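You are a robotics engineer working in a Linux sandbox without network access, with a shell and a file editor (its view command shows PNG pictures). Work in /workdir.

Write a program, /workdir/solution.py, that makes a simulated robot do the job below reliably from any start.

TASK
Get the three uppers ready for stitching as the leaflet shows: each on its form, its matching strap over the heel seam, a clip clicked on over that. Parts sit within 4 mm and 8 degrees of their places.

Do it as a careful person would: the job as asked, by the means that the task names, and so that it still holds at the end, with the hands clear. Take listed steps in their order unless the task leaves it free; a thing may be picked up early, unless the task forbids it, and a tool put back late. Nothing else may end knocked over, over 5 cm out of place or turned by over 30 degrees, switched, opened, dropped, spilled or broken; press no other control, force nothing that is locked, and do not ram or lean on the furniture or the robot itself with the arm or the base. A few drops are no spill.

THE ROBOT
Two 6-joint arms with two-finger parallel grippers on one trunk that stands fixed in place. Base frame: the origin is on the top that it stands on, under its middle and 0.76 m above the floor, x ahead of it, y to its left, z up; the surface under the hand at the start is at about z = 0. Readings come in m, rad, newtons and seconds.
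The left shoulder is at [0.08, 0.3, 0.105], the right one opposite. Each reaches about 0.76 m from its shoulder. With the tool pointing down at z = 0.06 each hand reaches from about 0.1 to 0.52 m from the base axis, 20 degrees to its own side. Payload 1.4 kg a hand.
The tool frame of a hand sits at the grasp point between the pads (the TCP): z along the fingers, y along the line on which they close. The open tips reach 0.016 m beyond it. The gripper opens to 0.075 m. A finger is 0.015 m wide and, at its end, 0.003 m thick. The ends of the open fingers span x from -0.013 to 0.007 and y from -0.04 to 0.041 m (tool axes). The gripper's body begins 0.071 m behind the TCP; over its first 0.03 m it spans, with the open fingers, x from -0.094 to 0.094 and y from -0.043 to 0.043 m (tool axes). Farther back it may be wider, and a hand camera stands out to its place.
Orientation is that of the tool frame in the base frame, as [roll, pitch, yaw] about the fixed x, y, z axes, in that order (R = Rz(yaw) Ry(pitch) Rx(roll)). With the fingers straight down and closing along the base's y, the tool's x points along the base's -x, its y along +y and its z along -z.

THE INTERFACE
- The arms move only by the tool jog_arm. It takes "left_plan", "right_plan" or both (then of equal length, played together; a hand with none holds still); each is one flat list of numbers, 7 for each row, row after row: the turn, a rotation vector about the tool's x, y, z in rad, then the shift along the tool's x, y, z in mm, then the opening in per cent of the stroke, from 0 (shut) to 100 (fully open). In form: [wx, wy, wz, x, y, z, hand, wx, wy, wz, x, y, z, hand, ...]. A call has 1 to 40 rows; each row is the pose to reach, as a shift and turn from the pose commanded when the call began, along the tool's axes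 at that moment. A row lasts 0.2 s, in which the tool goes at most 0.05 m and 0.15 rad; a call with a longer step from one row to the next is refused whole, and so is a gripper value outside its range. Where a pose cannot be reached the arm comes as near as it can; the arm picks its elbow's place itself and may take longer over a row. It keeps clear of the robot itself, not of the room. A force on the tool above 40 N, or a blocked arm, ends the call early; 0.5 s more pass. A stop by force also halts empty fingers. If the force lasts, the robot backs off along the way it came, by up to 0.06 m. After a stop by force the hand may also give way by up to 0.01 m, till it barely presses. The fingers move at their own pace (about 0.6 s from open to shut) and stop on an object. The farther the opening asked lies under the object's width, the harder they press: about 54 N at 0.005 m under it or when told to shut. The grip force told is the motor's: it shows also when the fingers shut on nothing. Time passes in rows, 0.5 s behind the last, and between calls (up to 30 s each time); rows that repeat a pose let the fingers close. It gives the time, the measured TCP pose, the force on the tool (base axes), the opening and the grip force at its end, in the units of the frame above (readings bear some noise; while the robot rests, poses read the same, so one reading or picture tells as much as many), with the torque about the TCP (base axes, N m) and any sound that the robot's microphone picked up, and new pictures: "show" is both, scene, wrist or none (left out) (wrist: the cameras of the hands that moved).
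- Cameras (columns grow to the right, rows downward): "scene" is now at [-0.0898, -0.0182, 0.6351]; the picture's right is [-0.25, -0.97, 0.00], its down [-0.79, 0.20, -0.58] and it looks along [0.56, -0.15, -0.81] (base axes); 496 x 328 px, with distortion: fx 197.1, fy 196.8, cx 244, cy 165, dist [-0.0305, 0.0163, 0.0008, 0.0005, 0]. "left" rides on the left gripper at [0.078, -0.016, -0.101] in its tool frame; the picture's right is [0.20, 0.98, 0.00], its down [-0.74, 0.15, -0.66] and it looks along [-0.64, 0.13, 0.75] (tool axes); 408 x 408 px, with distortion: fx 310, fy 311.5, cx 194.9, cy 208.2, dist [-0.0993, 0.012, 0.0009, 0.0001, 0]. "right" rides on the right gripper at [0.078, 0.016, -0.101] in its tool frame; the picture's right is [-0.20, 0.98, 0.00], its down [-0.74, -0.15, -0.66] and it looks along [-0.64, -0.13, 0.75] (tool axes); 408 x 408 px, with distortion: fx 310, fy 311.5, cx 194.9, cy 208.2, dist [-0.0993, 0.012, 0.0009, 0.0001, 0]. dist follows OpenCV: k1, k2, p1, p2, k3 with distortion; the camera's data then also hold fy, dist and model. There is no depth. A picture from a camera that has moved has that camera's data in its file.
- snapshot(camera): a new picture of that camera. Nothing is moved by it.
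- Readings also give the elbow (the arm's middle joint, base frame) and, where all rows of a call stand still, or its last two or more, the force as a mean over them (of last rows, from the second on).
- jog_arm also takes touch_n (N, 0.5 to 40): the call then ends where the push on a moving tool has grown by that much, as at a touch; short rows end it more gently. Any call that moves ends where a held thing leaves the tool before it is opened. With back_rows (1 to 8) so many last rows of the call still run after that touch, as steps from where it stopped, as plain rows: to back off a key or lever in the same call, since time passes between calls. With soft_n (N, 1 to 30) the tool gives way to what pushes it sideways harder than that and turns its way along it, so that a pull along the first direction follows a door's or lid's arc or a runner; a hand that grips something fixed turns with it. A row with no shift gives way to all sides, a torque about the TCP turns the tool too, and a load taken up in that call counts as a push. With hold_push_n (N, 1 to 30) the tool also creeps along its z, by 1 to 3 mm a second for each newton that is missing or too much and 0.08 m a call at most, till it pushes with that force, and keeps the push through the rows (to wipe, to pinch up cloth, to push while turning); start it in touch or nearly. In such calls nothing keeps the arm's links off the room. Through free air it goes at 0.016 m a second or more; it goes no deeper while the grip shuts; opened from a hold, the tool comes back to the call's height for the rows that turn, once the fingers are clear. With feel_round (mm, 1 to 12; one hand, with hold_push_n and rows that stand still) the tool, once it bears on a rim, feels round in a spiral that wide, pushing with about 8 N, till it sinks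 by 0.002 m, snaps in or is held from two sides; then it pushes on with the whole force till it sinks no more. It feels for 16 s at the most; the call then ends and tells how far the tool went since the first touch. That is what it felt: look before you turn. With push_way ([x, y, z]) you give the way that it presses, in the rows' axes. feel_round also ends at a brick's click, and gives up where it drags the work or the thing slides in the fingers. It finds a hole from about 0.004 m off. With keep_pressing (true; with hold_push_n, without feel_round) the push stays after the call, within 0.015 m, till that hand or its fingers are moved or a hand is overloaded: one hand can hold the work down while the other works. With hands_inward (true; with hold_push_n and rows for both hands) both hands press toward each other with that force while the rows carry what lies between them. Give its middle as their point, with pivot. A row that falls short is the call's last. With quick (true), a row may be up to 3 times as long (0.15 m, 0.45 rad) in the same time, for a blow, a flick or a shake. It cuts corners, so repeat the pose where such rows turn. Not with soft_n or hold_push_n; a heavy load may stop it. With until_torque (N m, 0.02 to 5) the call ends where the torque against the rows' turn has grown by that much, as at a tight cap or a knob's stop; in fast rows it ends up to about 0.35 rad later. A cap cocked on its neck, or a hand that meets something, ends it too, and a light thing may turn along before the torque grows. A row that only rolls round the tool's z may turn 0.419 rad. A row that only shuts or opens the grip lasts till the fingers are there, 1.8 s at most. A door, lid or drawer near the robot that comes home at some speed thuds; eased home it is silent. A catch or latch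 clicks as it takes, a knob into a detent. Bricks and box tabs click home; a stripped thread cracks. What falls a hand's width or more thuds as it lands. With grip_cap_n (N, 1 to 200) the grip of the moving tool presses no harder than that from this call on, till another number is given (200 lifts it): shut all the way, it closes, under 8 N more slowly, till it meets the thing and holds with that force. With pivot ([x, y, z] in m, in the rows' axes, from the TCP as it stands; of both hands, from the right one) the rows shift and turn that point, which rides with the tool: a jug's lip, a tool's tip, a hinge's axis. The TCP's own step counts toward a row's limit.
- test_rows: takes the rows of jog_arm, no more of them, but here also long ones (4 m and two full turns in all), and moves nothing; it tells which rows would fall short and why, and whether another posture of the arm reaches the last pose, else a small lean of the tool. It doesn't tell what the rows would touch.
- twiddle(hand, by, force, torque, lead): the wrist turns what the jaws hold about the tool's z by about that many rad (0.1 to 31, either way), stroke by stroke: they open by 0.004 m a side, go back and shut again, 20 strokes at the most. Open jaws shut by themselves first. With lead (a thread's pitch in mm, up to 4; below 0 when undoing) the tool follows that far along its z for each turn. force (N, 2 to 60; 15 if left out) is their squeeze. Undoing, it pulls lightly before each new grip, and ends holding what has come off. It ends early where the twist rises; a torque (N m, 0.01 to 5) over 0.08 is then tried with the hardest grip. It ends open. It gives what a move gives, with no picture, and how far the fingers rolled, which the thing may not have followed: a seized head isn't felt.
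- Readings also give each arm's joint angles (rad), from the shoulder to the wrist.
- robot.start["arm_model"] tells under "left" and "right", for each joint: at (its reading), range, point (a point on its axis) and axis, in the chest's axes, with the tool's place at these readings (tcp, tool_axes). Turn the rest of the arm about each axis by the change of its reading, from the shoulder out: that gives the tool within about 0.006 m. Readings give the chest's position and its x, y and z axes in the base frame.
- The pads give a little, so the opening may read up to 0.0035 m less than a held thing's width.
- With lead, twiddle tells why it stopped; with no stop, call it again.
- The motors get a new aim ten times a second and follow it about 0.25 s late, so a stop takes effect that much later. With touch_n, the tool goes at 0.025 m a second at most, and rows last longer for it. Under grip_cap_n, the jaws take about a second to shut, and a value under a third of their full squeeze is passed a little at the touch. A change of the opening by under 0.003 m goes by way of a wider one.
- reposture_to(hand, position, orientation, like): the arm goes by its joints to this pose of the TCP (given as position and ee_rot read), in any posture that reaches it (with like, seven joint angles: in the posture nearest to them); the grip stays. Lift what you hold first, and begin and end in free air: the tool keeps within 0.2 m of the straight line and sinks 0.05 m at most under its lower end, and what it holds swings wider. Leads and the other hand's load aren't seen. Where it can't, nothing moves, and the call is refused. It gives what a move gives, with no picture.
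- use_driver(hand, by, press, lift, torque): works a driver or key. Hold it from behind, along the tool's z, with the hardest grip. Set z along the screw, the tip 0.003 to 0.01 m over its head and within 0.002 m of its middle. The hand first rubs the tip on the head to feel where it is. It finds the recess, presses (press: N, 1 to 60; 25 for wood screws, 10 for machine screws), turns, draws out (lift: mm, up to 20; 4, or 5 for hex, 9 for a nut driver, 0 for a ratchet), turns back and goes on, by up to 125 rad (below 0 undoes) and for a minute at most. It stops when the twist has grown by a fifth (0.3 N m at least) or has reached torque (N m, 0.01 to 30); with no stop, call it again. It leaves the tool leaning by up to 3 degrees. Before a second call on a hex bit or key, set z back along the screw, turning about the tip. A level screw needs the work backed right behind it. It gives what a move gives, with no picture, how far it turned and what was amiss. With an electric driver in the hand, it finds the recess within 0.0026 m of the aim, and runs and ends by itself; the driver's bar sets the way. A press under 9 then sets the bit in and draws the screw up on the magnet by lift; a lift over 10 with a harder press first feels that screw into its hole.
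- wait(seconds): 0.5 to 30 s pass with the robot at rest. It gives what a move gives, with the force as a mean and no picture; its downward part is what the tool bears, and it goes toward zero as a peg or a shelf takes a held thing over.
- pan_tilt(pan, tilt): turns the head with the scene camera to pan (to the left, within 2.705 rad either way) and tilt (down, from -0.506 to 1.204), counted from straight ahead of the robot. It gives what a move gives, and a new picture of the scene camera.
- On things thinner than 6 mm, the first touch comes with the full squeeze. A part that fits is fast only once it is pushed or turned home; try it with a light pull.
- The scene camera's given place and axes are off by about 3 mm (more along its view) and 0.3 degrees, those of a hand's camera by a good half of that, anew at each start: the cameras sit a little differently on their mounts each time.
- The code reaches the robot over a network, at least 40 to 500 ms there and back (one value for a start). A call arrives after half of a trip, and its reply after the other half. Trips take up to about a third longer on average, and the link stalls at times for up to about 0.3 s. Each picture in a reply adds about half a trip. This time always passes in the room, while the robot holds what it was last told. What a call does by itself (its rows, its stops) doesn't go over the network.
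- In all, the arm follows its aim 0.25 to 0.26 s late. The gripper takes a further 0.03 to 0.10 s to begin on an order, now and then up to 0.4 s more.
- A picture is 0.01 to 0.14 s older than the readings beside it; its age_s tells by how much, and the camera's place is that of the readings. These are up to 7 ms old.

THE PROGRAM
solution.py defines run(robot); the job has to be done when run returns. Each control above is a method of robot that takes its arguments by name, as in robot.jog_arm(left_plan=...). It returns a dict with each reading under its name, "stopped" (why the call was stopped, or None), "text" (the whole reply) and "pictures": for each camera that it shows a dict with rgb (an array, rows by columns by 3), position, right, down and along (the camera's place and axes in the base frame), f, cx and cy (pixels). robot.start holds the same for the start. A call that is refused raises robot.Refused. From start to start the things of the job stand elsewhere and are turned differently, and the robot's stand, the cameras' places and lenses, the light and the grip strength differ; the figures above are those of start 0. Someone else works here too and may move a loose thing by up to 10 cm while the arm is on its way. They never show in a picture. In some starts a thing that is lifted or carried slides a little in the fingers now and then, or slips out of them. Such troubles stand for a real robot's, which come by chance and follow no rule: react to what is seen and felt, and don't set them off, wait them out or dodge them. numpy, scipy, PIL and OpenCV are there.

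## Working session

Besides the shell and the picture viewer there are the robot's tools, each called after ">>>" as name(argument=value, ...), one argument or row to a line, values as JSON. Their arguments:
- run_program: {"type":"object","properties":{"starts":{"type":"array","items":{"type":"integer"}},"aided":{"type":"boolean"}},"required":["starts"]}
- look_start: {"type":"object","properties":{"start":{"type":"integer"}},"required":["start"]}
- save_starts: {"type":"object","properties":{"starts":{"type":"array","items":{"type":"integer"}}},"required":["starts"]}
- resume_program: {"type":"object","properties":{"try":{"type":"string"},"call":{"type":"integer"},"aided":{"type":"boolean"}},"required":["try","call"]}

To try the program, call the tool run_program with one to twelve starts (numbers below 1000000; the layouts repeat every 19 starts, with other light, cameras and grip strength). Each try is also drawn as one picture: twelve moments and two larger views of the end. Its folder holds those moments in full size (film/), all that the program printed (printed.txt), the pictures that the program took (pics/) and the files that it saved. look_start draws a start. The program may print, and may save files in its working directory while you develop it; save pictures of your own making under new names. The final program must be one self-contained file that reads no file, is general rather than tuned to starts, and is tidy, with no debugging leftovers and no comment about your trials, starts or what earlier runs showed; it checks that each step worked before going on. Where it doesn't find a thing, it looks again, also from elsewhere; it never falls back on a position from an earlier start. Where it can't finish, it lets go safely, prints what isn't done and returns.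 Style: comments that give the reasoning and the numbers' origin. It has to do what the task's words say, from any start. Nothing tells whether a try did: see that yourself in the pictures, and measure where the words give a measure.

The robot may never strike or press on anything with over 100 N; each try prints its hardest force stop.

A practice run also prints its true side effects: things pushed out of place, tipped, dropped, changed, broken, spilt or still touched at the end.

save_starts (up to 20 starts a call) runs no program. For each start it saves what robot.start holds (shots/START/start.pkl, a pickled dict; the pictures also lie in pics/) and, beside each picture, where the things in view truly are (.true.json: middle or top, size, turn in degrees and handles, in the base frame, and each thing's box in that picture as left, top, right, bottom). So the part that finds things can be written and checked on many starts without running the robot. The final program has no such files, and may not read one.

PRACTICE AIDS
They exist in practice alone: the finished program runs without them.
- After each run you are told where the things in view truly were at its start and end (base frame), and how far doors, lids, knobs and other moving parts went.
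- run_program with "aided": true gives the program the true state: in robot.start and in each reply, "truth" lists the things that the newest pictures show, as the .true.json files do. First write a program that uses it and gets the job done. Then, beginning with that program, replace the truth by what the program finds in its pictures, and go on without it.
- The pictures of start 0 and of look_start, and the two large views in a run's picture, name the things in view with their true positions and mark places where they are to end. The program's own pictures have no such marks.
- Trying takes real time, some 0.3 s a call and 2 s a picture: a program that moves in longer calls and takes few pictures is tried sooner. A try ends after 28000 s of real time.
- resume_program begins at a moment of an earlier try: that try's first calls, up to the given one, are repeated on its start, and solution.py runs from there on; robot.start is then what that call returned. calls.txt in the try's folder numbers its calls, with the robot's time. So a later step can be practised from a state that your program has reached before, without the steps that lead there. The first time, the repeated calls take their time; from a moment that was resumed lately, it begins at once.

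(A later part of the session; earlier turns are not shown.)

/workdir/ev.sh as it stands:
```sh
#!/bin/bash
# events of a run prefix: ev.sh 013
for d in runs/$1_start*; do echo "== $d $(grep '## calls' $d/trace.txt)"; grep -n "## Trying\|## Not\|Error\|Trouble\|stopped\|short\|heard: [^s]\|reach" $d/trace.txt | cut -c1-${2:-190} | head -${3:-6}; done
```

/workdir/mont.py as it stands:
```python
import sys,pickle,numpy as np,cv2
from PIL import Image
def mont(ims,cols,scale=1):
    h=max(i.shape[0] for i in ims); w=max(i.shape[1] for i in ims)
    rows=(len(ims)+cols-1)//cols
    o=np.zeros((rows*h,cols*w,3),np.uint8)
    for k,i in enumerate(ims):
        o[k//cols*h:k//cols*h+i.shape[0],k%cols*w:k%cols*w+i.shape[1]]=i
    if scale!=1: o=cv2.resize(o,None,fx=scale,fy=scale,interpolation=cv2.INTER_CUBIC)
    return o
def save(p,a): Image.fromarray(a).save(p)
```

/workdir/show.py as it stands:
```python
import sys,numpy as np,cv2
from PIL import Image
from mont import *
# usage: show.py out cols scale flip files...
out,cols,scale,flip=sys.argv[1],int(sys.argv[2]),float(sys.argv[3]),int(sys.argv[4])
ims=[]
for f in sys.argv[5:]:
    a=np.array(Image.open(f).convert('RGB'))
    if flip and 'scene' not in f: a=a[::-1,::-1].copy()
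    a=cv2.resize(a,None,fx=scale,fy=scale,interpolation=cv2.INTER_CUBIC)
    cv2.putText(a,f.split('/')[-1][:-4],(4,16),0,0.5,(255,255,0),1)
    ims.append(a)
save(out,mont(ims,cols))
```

>>> run_program(
  starts=[2,4,5,8,9,10,11,13,15,16,17,18],
)

```text
start 2: the program ran to its end; ended at 533 s after 355 calls; force stops 0; side effects: none; picture: runs/015_start2/film.png
truly, at the start (base frame, m): red moulded upper middle [0.405, -0.665, 0.027], turned -177.0 degrees; black moulded upper middle [0.313, -0.087, 0.028], turned -87.0 degrees; blue moulded upper middle [0.298, 0.133, 0.029], turned -148.0 degrees; binding clip middle [0.217, -0.646, 0.04], turned -61.0 degrees; binding clip middle [0.24, -0.687, 0.04], turned -61.0 degrees; binding clip middle [0.262, -0.729, 0.04], turned -61.0 degrees; gel heel pad middle [0.375, 0.37, 0.018], turned -90.0 degrees; white bow middle [0.45, 0.375, 0.005], turned -82.0 degrees; forefoot cushion middle [0.313, 0.37, 0.017], turned -90.0 degrees; parts rest middle [0.3, 0.412, 0.008], turned -90.0 degrees; leaflet middle [0.594, -0.36, 0.135], turned -88.0 degrees; steel shank middle [0.24, 0.37, 0.017], turned -90.0 degrees; right insole middle [0.295, 0.45, 0.017], turned -90.0 degrees; low heel middle [0.458, 0.547, 0.007], turned -86.0 degrees; right cup sole middle [0.3, 0.547, 0.007], turned -88.0 degrees; strap holder middle [0.262, -0.675, 0.032], turned -61.0 degrees
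truly, at the end (base frame, m): red moulded upper middle [0.341, -0.216, 0.039], turned -90.0 degrees; black moulded upper middle [0.344, -0.33, 0.04], turned -91.0 degrees; black folded strap middle [0.226, -0.326, 0.047], turned -94.0 degrees; blue moulded upper middle [0.348, -0.445, 0.041], turned -90.0 degrees; binding clip middle [0.226, -0.216, 0.068], turned 91.0 degrees; binding clip middle [0.226, -0.328, 0.07], turned -92.0 degrees; binding clip middle [0.227, -0.444, 0.072], turned -91.0 degrees; right insole middle [0.295, 0.45, 0.017], turned -90.0 degrees; parts rest middle [0.3, 0.412, 0.008], turned -90.0 degrees; forefoot cushion middle [0.313, 0.37, 0.017], turned -90.0 degrees; steel shank middle [0.24, 0.37, 0.017], turned -90.0 degrees; gel heel pad middle [0.375, 0.37, 0.018], turned -90.0 degrees; strap holder middle [0.261, -0.676, 0.032], turned -62.0 degrees; low heel middle [0.458, 0.547, 0.007], turned -86.0 degrees; white bow middle [0.45, 0.375, 0.005], turned -82.0 degrees; leaflet middle [0.594, -0.36, 0.135], turned -88.0 degrees

start 4: the program ran to its end; ended at 305 s after 150 calls; force stops 0; side effects: none; picture: runs/015_start4/film.png
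truly, at the start (base frame, m): red moulded upper middle [0.402, -0.553, 0.027], turned -159.0 degrees; red folded strap middle [0.213, -0.571, 0.043], turned -52.0 degrees; black moulded upper middle [0.339, 0.019, 0.028], turned -88.0 degrees; black folded strap middle [0.154, -0.498, 0.043], turned -52.0 degrees; blue moulded upper middle [0.308, 0.166, 0.029], turned -81.0 degrees; blue folded strap middle [0.183, -0.535, 0.043], turned -52.0 degrees; binding clip middle [0.115, -0.529, 0.04], turned -52.0 degrees; binding clip middle [0.144, -0.566, 0.04], turned -52.0 degrees; binding clip middle [0.173, -0.603, 0.04], turned -52.0 degrees; gel heel pad middle [0.375, 0.47, 0.018], turned -90.0 degrees; leaflet middle [0.604, -0.246, 0.135], turned -90.0 degrees; white bow middle [0.45, 0.475, 0.005], turned -82.0 degrees; parts rest middle [0.3, 0.512, 0.008], turned -90.0 degrees; strap holder middle [0.164, -0.55, 0.032], turned -52.0 degrees
truly, at the end (base frame, m): red moulded upper middle [0.34, -0.115, 0.039], turned -90.0 degrees; red folded strap middle [0.213, -0.571, 0.043], turned -52.0 degrees; black moulded upper middle [0.344, -0.229, 0.04], turned -90.0 degrees; black folded strap middle [0.154, -0.498, 0.043], turned -52.0 degrees; blue moulded upper middle [0.347, -0.344, 0.041], turned -90.0 degrees; blue folded strap middle [0.183, -0.535, 0.043], turned -52.0 degrees; binding clip middle [0.115, -0.529, 0.04], turned -52.0 degrees; binding clip middle [0.144, -0.566, 0.04], turned -52.0 degrees; binding clip middle [0.173, -0.603, 0.04], turned -52.0 degrees; strap holder middle [0.164, -0.55, 0.032], turned -52.0 degrees; gel heel pad middle [0.375, 0.47, 0.018], turned -90.0 degrees; parts rest middle [0.3, 0.512, 0.008], turned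 -90.0 degrees; white bow middle [0.45, 0.475, 0.005], turned -82.0 degrees
<run_path>.Trouble: no tries left
Trying again: the red strap is not on the holder. | Trying again: the red strap is not on the holder. | Trying again: the red strap is not on the holder. | Trying again: the red strap is not on the holder. | Trying again: the red strap is not on the holder. | Trying again: the red strap is not on the holder.

start 5: the program ran to its end; ended at 750 s after 429 calls; force stops 0; side effects: none; picture: runs/015_start5/film.png
truly, at the start (base frame, m): red moulded upper middle [0.403, -0.593, 0.027], turned -163.0 degrees; red folded strap middle [0.159, -0.568, 0.043], turned -118.0 degrees; black moulded upper middle [0.303, 0.012, 0.028], turned -91.0 degrees; black folded strap middle [0.202, -0.485, 0.043], turned -118.0 degrees; blue moulded upper middle [0.346, 0.17, 0.029], turned -77.0 degrees; blue folded strap middle [0.18, -0.527, 0.043], turned -118.0 degrees; binding clip middle [0.158, -0.462, 0.04], turned -118.0 degrees; binding clip middle [0.136, -0.504, 0.04], turned -118.0 degrees; binding clip middle [0.114, -0.545, 0.04], turned -118.0 degrees; gel heel pad middle [0.375, 0.47, 0.018], turned -90.0 degrees; leaflet middle [0.595, -0.201, 0.135], turned -89.0 degrees; white bow middle [0.45, 0.475, 0.005], turned -82.0 degrees; parts rest middle [0.3, 0.512, 0.008], turned -90.0 degrees; right insole middle [0.295, 0.55, 0.017], turned -90.0 degrees; strap holder middle [0.158, -0.515, 0.032], turned -118.0 degrees
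truly, at the end (base frame, m): red moulded upper middle [0.342, -0.114, 0.039], turned -90.0 degrees; red folded strap middle [0.227, -0.115, 0.046], turned -91.0 degrees; black moulded upper middle [0.345, -0.229, 0.04], turned -90.0 degrees; black folded strap middle [0.227, -0.228, 0.047], turned -90.0 degrees; blue moulded upper middle [0.348, -0.344, 0.041], turned -90.0 degrees; blue folded strap middle [0.227, -0.342, 0.049], turned -92.0 degrees; binding clip middle [0.228, -0.115, 0.068], turned 89.0 degrees; binding clip middle [0.227, -0.229, 0.07], turned 90.0 degrees; binding clip middle [0.227, -0.344, 0.072], turned -91.0 degrees; gel heel pad middle [0.375, 0.47, 0.018], turned -90.0 degrees; parts rest middle [0.3, 0.512, 0.008], turned -90.0 degrees; strap holder middle [0.158, -0.515, 0.032], turned -117.0 degrees; white bow middle [0.45, 0.475, 0.005], turned -82.0 degrees
Trying again: the blue upper is not where it was expected.

start 8: the program ran to its end; ended at 332 s after 145 calls; force stops 0; side effects: none; picture: runs/015_start8/film.png
truly, at the start (base frame, m): red moulded upper middle [0.422, -0.599, 0.027], turned 172.0 degrees; black moulded upper middle [0.297, -0.03, 0.028], turned -87.0 degrees; black folded strap middle [0.212, -0.542, 0.043], turned -58.0 degrees; blue moulded upper middle [0.269, 0.156, 0.029], turned -44.0 degrees; blue folded strap middle [0.237, -0.582, 0.043], turned -58.0 degrees; binding clip middle [0.17, -0.568, 0.04], turned -58.0 degrees; binding clip middle [0.195, -0.608, 0.04], turned -58.0 degrees; binding clip middle [0.219, -0.648, 0.04], turned -58.0 degrees; gel heel pad middle [0.375, 0.42, 0.018], turned -90.0 degrees; white bow middle [0.45, 0.425, 0.005], turned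 -82.0 degrees; forefoot cushion middle [0.313, 0.42, 0.017], turned -90.0 degrees; leaflet middle [0.598, -0.236, 0.135], turned -91.0 degrees; parts rest middle [0.3, 0.462, 0.008], turned -90.0 degrees; right insole middle [0.295, 0.5, 0.017], turned -90.0 degrees; right cup sole middle [0.3, 0.597, 0.007], turned -88.0 degrees; strap holder middle [0.216, -0.595, 0.032], turned -58.0 degrees
truly, at the end (base frame, m): red moulded upper middle [0.341, -0.166, 0.039], turned -90.0 degrees; red folded strap middle [0.262, -0.622, 0.043], turned -58.0 degrees; black moulded upper middle [0.345, -0.28, 0.04], turned -90.0 degrees; black folded strap middle [0.212, -0.542, 0.043], turned -58.0 degrees; blue moulded upper middle [0.347, -0.395, 0.041], turned -90.0 degrees; blue folded strap middle [0.237, -0.582, 0.043], turned -58.0 degrees; binding clip middle [0.17, -0.568, 0.04], turned -58.0 degrees; binding clip middle [0.195, -0.608, 0.04], turned -58.0 degrees; binding clip middle [0.219, -0.648, 0.04], turned -58.0 degrees; strap holder middle [0.216, -0.595, 0.032], turned -58.0 degrees; forefoot cushion middle [0.313, 0.42, 0.017], turned -90.0 degrees; parts rest middle [0.3, 0.462, 0.008], turned -90.0 degrees; gel heel pad middle [0.375, 0.42, 0.018], turned -90.0 degrees; white bow middle [0.45, 0.425, 0.005], turned -82.0 degrees
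<run_path>.Trouble: no tries left
Trying again: the red strap is not on the holder. | Trying again: the red strap is not on the holder. | Trying again: the red strap is not on the holder. | Trying again: the red strap is not on the holder. | Trying again: the red strap is not on the holder. | Trying again: the red strap is not on the holder.

start 9: the program ran to its end; ended at 591 s after 409 calls; force stops 0; side effects: none; picture: runs/015_start9/film.png
truly, at the start (base frame, m): red moulded upper middle [0.484, -0.551, 0.027], turned -179.0 degrees; red folded strap middle [0.271, -0.555, 0.043], turned -68.0 degrees; black moulded upper middle [0.336, 0.01, 0.028], turned -86.0 degrees; blue moulded upper middle [0.288, 0.151, 0.029], turned -101.0 degrees; blue folded strap middle [0.254, -0.512, 0.043], turned -68.0 degrees; binding clip middle [0.19, -0.487, 0.04], turned -68.0 degrees; binding clip middle [0.207, -0.53, 0.04], turned -68.0 degrees; binding clip middle [0.225, -0.574, 0.04], turned -68.0 degrees; gel heel pad middle [0.375, 0.47, 0.018], turned -90.0 degrees; white bow middle [0.45, 0.475, 0.005], turned -82.0 degrees; leaflet middle [0.598, -0.194, 0.135], turned -88.0 degrees; parts rest middle [0.3, 0.512, 0.008], turned -90.0 degrees; strap holder middle [0.23, -0.521, 0.032], turned -68.0 degrees
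truly, at the end (base frame, m): red moulded upper middle [0.34, -0.114, 0.039], turned -90.0 degrees; red folded strap middle [0.226, -0.117, 0.046], turned -89.0 degrees; black moulded upper middle [0.343, -0.229, 0.04], turned -90.0 degrees; black folded strap middle [0.225, -0.227, 0.047], turned -90.0 degrees; blue moulded upper middle [0.346, -0.344, 0.041], turned -90.0 degrees; blue folded strap middle [0.225, -0.342, 0.049], turned -92.0 degrees; binding clip middle [0.226, -0.115, 0.068], turned 90.0 degrees; binding clip middle [0.225, -0.229, 0.07], turned 90.0 degrees; binding clip middle [0.226, -0.344, 0.072], turned -92.0 degrees; strap holder middle [0.23, -0.521, 0.032], turned -68.0 degrees; parts rest middle [0.3, 0.512, 0.008], turned -90.0 degrees; white bow middle [0.45, 0.475, 0.005], turned -82.0 degrees

start 10: the program ran to its end; ended at 854 s after 476 calls; force stops 0; side effects: none; picture: runs/015_start10/film.png
truly, at the start (base frame, m): red moulded upper middle [0.337, -0.593, 0.027], turned 159.0 degrees; red folded strap middle [0.164, -0.556, 0.043], turned -111.0 degrees; black moulded upper middle [0.348, 0.025, 0.028], turned -90.0 degrees; black folded strap middle [0.198, -0.468, 0.043], turned -111.0 degrees; blue moulded upper middle [0.329, 0.214, 0.029], turned -62.0 degrees; blue folded strap middle [0.181, -0.512, 0.043], turned -111.0 degrees; binding clip middle [0.152, -0.45, 0.04], turned -111.0 degrees; binding clip middle [0.135, -0.494, 0.04], turned -111.0 degrees; binding clip middle [0.117, -0.538, 0.04], turned -111.0 degrees; leaflet middle [0.592, -0.256, 0.135], turned -89.0 degrees; gel heel pad middle [0.375, 0.47, 0.018], turned -90.0 degrees; forefoot cushion middle [0.313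, 0.47, 0.017], turned -90.0 degrees; white bow middle [0.45, 0.475, 0.005], turned -82.0 degrees; parts rest middle [0.3, 0.512, 0.008], turned -90.0 degrees; right insole middle [0.295, 0.55, 0.017], turned -90.0 degrees; strap holder middle [0.158, -0.503, 0.032], turned -111.0 degrees
truly, at the end (base frame, m): red moulded upper middle [0.34, -0.115, 0.039], turned -89.0 degrees; red folded strap middle [0.225, -0.118, 0.046], turned -89.0 degrees; black moulded upper middle [0.343, -0.23, 0.04], turned -90.0 degrees; black folded strap middle [0.225, -0.229, 0.047], turned -91.0 degrees; blue moulded upper middle [0.347, -0.344, 0.041], turned -90.0 degrees; blue folded strap middle [0.226, -0.342, 0.049], turned -91.0 degrees; binding clip middle [0.226, -0.117, 0.068], turned 90.0 degrees; binding clip middle [0.226, -0.23, 0.07], turned 89.0 degrees; binding clip middle [0.226, -0.344, 0.072], turned -91.0 degrees; strap holder middle [0.157, -0.503, 0.032], turned -111.0 degrees; leaflet middle [0.592, -0.256, 0.135], turned -89.0 degrees

start 11: the program ran to its end; ended at 289 s after 91 calls; force stops 0; side effects: hs upper blue is still touched; picture: runs/015_start11/film.png
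truly, at the start (base frame, m): red moulded upper middle [0.248, -0.675, 0.027], turned -154.0 degrees; red folded strap middle [0.056, -0.664, 0.043], turned -122.0 degrees; black moulded upper middle [0.302, -0.064, 0.028], turned -86.0 degrees; black folded strap middle [0.105, -0.584, 0.043], turned -122.0 degrees; blue moulded upper middle [0.287, 0.077, 0.029], turned 105.0 degrees; blue folded strap middle [0.08, -0.624, 0.043], turned -122.0 degrees; binding clip middle [0.062, -0.558, 0.04], turned -122.0 degrees; binding clip middle [0.038, -0.598, 0.04], turned -122.0 degrees; binding clip middle [0.013, -0.638, 0.04], turned -122.0 degrees; white bow middle [0.4, 0.375, 0.005], turned -82.0 degrees; gel heel pad middle [0.325, 0.37, 0.018], turned -90.0 degrees; leaflet middle [0.546, -0.319, 0.135], turned -93.0 degrees; forefoot cushion middle [0.263, 0.37, 0.017], turned -90.0 degrees; parts rest middle [0.25, 0.412, 0.008], turned -90.0 degrees; right insole middle [0.245, 0.45, 0.017], turned -90.0 degrees; steel shank middle [0.19, 0.37, 0.017], turned -90.0 degrees
truly, at the end (base frame, m): red moulded upper middle [0.248, -0.675, 0.027], turned -154.0 degrees; red folded strap middle [0.056, -0.664, 0.043], turned -122.0 degrees; black moulded upper middle [0.293, -0.33, 0.04], turned -90.0 degrees; black folded strap middle [0.105, -0.584, 0.043], turned -122.0 degrees; blue moulded upper middle [0.264, -0.038, 0.104], turned -114.0 degrees; blue folded strap middle [0.08, -0.624, 0.043], turned -122.0 degrees; binding clip middle [0.062, -0.558, 0.04], turned -122.0 degrees; binding clip middle [0.038, -0.598, 0.04], turned -122.0 degrees; binding clip middle [0.013, -0.638, 0.04], turned -122.0 degrees; right insole middle [0.245, 0.45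, 0.017], turned -90.0 degrees; gel heel pad middle [0.325, 0.37, 0.018], turned -90.0 degrees; parts rest middle [0.25, 0.412, 0.008], turned -90.0 degrees; forefoot cushion middle [0.263, 0.37, 0.017], turned -90.0 degrees; low heel middle [0.408, 0.547, 0.007], turned -86.0 degrees; white bow middle [0.4, 0.375, 0.005], turned -82.0 degrees; steel shank middle [0.19, 0.37, 0.017], turned -90.0 degrees
<run_path>.Trouble: no tries left
Trying again: the blue upper is not where it was expected. | Trying again: the blue upper is not seen in the fingers. | Trying again: the blue upper is not seen in the fingers. | Trying again: the blue upper is not seen in the fingers. | Trying again: the blue upper is not seen in the fingers. | Trying again: the blue upper is not seen in the fingers.

start 13: the program ran to its end; ended at 524 s after 363 calls; force stops 0; side effects: none; picture: runs/015_start13/film.png
truly, at the start (base frame, m): red moulded upper middle [0.445, -0.597, 0.027], turned 166.0 degrees; red folded strap middle [0.154, -0.58, 0.043], turned -98.0 degrees; black moulded upper middle [0.361, 0.02, 0.028], turned -90.0 degrees; black folded strap middle [0.166, -0.487, 0.043], turned -98.0 degrees; blue moulded upper middle [0.296, 0.147, 0.029], turned -101.0 degrees; blue folded strap middle [0.16, -0.534, 0.043], turned -98.0 degrees; binding clip middle [0.116, -0.481, 0.04], turned -98.0 degrees; binding clip middle [0.11, -0.527, 0.04], turned -98.0 degrees; binding clip middle [0.104, -0.574, 0.04], turned -98.0 degrees; leaflet middle [0.595, -0.235, 0.135], turned -89.0 degrees; gel heel pad middle [0.375, 0.47, 0.018], turned -90.0 degrees; white bow middle [0.45, 0.475, 0.005], turned -82.0 degrees; parts rest middle [0.3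, 0.512, 0.008], turned -90.0 degrees; strap holder middle [0.135, -0.53, 0.032], turned -98.0 degrees
truly, at the end (base frame, m): red moulded upper middle [0.342, -0.115, 0.039], turned -90.0 degrees; red folded strap middle [0.227, -0.116, 0.046], turned -90.0 degrees; black moulded upper middle [0.343, -0.23, 0.04], turned -90.0 degrees; black folded strap middle [0.225, -0.229, 0.047], turned -91.0 degrees; blue moulded upper middle [0.347, -0.344, 0.041], turned -90.0 degrees; blue folded strap middle [0.226, -0.344, 0.049], turned -91.0 degrees; binding clip middle [0.228, -0.116, 0.068], turned 90.0 degrees; binding clip middle [0.11, -0.527, 0.04], turned -98.0 degrees; binding clip middle [0.104, -0.574, 0.04], turned -98.0 degrees; strap holder middle [0.135, -0.53, 0.032], turned -98.0 degrees; gel heel pad middle [0.375, 0.47, 0.018], turned -90.0 degrees; parts rest middle [0.3, 0.512, 0.008], turned -90.0 degrees; white bow middle [0.45, 0.475, 0.005], turned -82.0 degrees
ValueError: matmul: Input operand 0 does not have enough dimensions (has 0, gufunc core with signature (n?,k),(k,m?)->(n?,m?) requires 1)
Trying again: the clip is not on the holder.

start 15: the program ran to its end; ended at 516 s after 310 calls; force stops 0; side effects: hs strap red is still touched; picture: runs/015_start15/film.png
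truly, at the start (base frame, m): red moulded upper middle [0.348, -0.568, 0.027], turned 160.0 degrees; red folded strap middle [0.165, -0.55, 0.043], turned -80.0 degrees; black moulded upper middle [0.291, 0.025, 0.028], turned -86.0 degrees; black folded strap middle [0.149, -0.457, 0.043], turned -80.0 degrees; blue moulded upper middle [0.322, 0.221, 0.029], turned -86.0 degrees; blue folded strap middle [0.157, -0.503, 0.043], turned -80.0 degrees; binding clip middle [0.1, -0.465, 0.04], turned -80.0 degrees; binding clip middle [0.108, -0.512, 0.04], turned -80.0 degrees; binding clip middle [0.115, -0.558, 0.04], turned -80.0 degrees; leaflet middle [0.592, -0.234, 0.135], turned -90.0 degrees; gel heel pad middle [0.375, 0.47, 0.018], turned -90.0 degrees; white bow middle [0.45, 0.475, 0.005], turned -82.0 degrees; parts rest middle [0.3, 0.512, 0.008], turned -90.0 degrees; right insole middle [0.295, 0.55, 0.017], turned -90.0 degrees; strap holder middle [0.132, -0.508, 0.032], turned -80.0 degrees; right cup sole middle [0.3, 0.647, 0.007], turned -88.0 degrees
truly, at the end (base frame, m): red moulded upper middle [0.342, -0.114, 0.039], turned -89.0 degrees; red folded strap middle [0.222, -0.116, 0.114], turned -90.0 degrees; black moulded upper middle [0.331, -0.114, 0.081], turned -89.0 degrees; blue moulded upper middle [0.347, -0.345, 0.041], turned -90.0 degrees; forefoot cushion middle [0.313, 0.47, 0.017], turned -90.0 degrees; steel shank middle [0.24, 0.47, 0.017], turned -90.0 degrees; gel heel pad middle [0.375, 0.47, 0.018], turned -90.0 degrees; parts rest middle [0.3, 0.512, 0.008], turned -90.0 degrees; white bow middle [0.45, 0.475, 0.005], turned -82.0 degrees; leaflet middle [0.592, -0.234, 0.135], turned -90.0 degrees; strap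 holder middle [0.132, -0.508, 0.032], turned -80.0 degrees
<run_path>.Trouble: no tries left
Trying again: the black upper has left the fingers. | Trying again: the black upper is not where it was expected. | Trying again: the right hand has met something. | Trying again: the right hand has met something. | Trying again: the red upper has moved. | Trying again: the red strap is not seen in the fingers.

start 16: the program ran to its end; ended at 676 s after 406 calls; force stops 0; side effects: none; picture: runs/015_start16/film.png
truly, at the start (base frame, m): red moulded upper middle [0.437, -0.55, 0.027], turned 171.0 degrees; red folded strap middle [0.259, -0.636, 0.043], turned -117.0 degrees; black moulded upper middle [0.28, 0.012, 0.028], turned -88.0 degrees; black folded strap middle [0.301, -0.552, 0.043], turned -117.0 degrees; blue moulded upper middle [0.258, 0.216, 0.029], turned -100.0 degrees; blue folded strap middle [0.28, -0.594, 0.043], turned -117.0 degrees; binding clip middle [0.257, -0.529, 0.04], turned -117.0 degrees; binding clip middle [0.235, -0.571, 0.04], turned -117.0 degrees; binding clip middle [0.214, -0.613, 0.04], turned -117.0 degrees; gel heel pad middle [0.375, 0.47, 0.018], turned -90.0 degrees; white bow middle [0.45, 0.475, 0.005], turned -82.0 degrees; leaflet middle [0.606, -0.203, 0.135], turned -90.0 degrees; parts rest middle [0.3, 0.512, 0.008], turned -90.0 degrees; right insole middle [0.295, 0.55, 0.017], turned -90.0 degrees; strap holder middle [0.258, -0.583, 0.032], turned -117.0 degrees; right cup sole middle [0.3, 0.647, 0.007], turned -88.0 degrees
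truly, at the end (base frame, m): red moulded upper middle [0.341, -0.115, 0.039], turned -89.0 degrees; red folded strap middle [0.226, -0.118, 0.046], turned -89.0 degrees; black moulded upper middle [0.343, -0.229, 0.04], turned -90.0 degrees; black folded strap middle [0.226, -0.228, 0.047], turned -90.0 degrees; blue moulded upper middle [0.347, -0.344, 0.041], turned -90.0 degrees; blue folded strap middle [0.226, -0.342, 0.049], turned -92.0 degrees; binding clip middle [0.226, -0.116, 0.068], turned 90.0 degrees; binding clip middle [0.226, -0.229, 0.07], turned 90.0 degrees; binding clip middle [0.226, -0.344, 0.072], turned -92.0 degrees; strap holder middle [0.257, -0.582, 0.032], turned -117.0 degrees

start 17: the program ran to its end; ended at 501 s after 310 calls; force stops 0; side effects: none; picture: runs/015_start17/film.png
truly, at the start (base frame, m): red moulded upper middle [0.427, -0.583, 0.027], turned -165.0 degrees; red folded strap middle [0.169, -0.558, 0.043], turned -103.0 degrees; black moulded upper middle [0.295, 0.052, 0.028], turned -77.0 degrees; black folded strap middle [0.191, -0.467, 0.043], turned -103.0 degrees; blue moulded upper middle [0.302, 0.227, 0.029], turned -83.0 degrees; blue folded strap middle [0.18, -0.513, 0.043], turned -103.0 degrees; binding clip middle [0.142, -0.455, 0.04], turned -103.0 degrees; binding clip middle [0.131, -0.501, 0.04], turned -103.0 degrees; binding clip middle [0.12, -0.547, 0.04], turned -103.0 degrees; leaflet middle [0.549, -0.226, 0.135], turned -90.0 degrees; white bow middle [0.4, 0.475, 0.005], turned -82.0 degrees; parts rest middle [0.25, 0.512, 0.008], turned -90.0 degrees; steel shank middle [0.19, 0.47, 0.017], turned -90.0 degrees; right insole middle [0.245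, 0.55, 0.017], turned -90.0 degrees; strap holder middle [0.155, -0.507, 0.032], turned -103.0 degrees
truly, at the end (base frame, m): red moulded upper middle [0.291, -0.115, 0.039], turned -90.0 degrees; red folded strap middle [0.178, -0.116, 0.046], turned -89.0 degrees; black moulded upper middle [0.294, -0.23, 0.04], turned -90.0 degrees; black folded strap middle [0.176, -0.231, 0.047], turned -89.0 degrees; blue moulded upper middle [0.298, -0.344, 0.041], turned -90.0 degrees; blue folded strap middle [0.229, -0.475, 0.008], turned -80.0 degrees; binding clip middle [0.142, -0.456, 0.04], turned -103.0 degrees; binding clip middle [0.131, -0.501, 0.04], turned -103.0 degrees; binding clip middle [0.121, -0.547, 0.04], turned -103.0 degrees; strap holder middle [0.155, -0.507, 0.032], turned -103.0 degrees; leaflet middle [0.549, -0.226, 0.135], turned -90.0 degrees
SystemError: dropped
Trying again: the black upper is not where it was expected. | Trying again: the blue strap has left the fingers.

start 18: the program ran to its end; ended at 566 s after 372 calls; force stops 0; side effects: none; picture: runs/015_start18/film.png
truly, at the start (base frame, m): red moulded upper middle [0.431, -0.67, 0.027], turned -161.0 degrees; red folded strap middle [0.303, -0.648, 0.043], turned -76.0 degrees; black moulded upper middle [0.286, -0.081, 0.028], turned -87.0 degrees; black folded strap middle [0.28, -0.557, 0.043], turned -76.0 degrees; blue moulded upper middle [0.206, 0.082, 0.029], turned -112.0 degrees; blue folded strap middle [0.291, -0.602, 0.043], turned -76.0 degrees; binding clip middle [0.231, -0.569, 0.04], turned -76.0 degrees; binding clip middle [0.243, -0.615, 0.04], turned -76.0 degrees; binding clip middle [0.254, -0.66, 0.04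], turned -76.0 degrees; gel heel pad middle [0.375, 0.37, 0.018], turned -90.0 degrees; white bow middle [0.45, 0.375, 0.005], turned -82.0 degrees; forefoot cushion middle [0.313, 0.37, 0.017], turned -90.0 degrees; parts rest middle [0.3, 0.412, 0.008], turned -90.0 degrees; leaflet middle [0.592, -0.312, 0.135], turned -91.0 degrees; steel shank middle [0.24, 0.37, 0.017], turned -90.0 degrees; right insole middle [0.295, 0.45, 0.017], turned -90.0 degrees
truly, at the end (base frame, m): red moulded upper middle [0.34, -0.215, 0.039], turned -90.0 degrees; black moulded upper middle [0.344, -0.33, 0.04], turned -90.0 degrees; blue moulded upper middle [0.348, -0.445, 0.041], turned -90.0 degrees; binding clip middle [0.226, -0.215, 0.068], turned 90.0 degrees; binding clip middle [0.226, -0.331, 0.07], turned -92.0 degrees; binding clip middle [0.227, -0.445, 0.072], turned -90.0 degrees; right insole middle [0.295, 0.45, 0.017], turned -90.0 degrees; parts rest middle [0.3, 0.412, 0.008], turned -90.0 degrees; strap holder middle [0.266, -0.609, 0.032], turned -76.0 degrees; forefoot cushion middle [0.313, 0.37, 0.017], turned -90.0 degrees; steel shank middle [0.24, 0.37, 0.017], turned -90.0 degrees; gel heel pad middle [0.375, 0.37, 0.018], turned -90.0 degrees; white bow middle [0.45, 0.375, 0.005], turned -82.0 degrees; low heel middle [0.458, 0.547, 0.007], turned -86.0 degrees; leaflet middle [0.592, -0.312, 0.135], turned -91.0 degrees; leaflet middle [0.594, 0.8, 0.133], turned -90.0 degrees
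```

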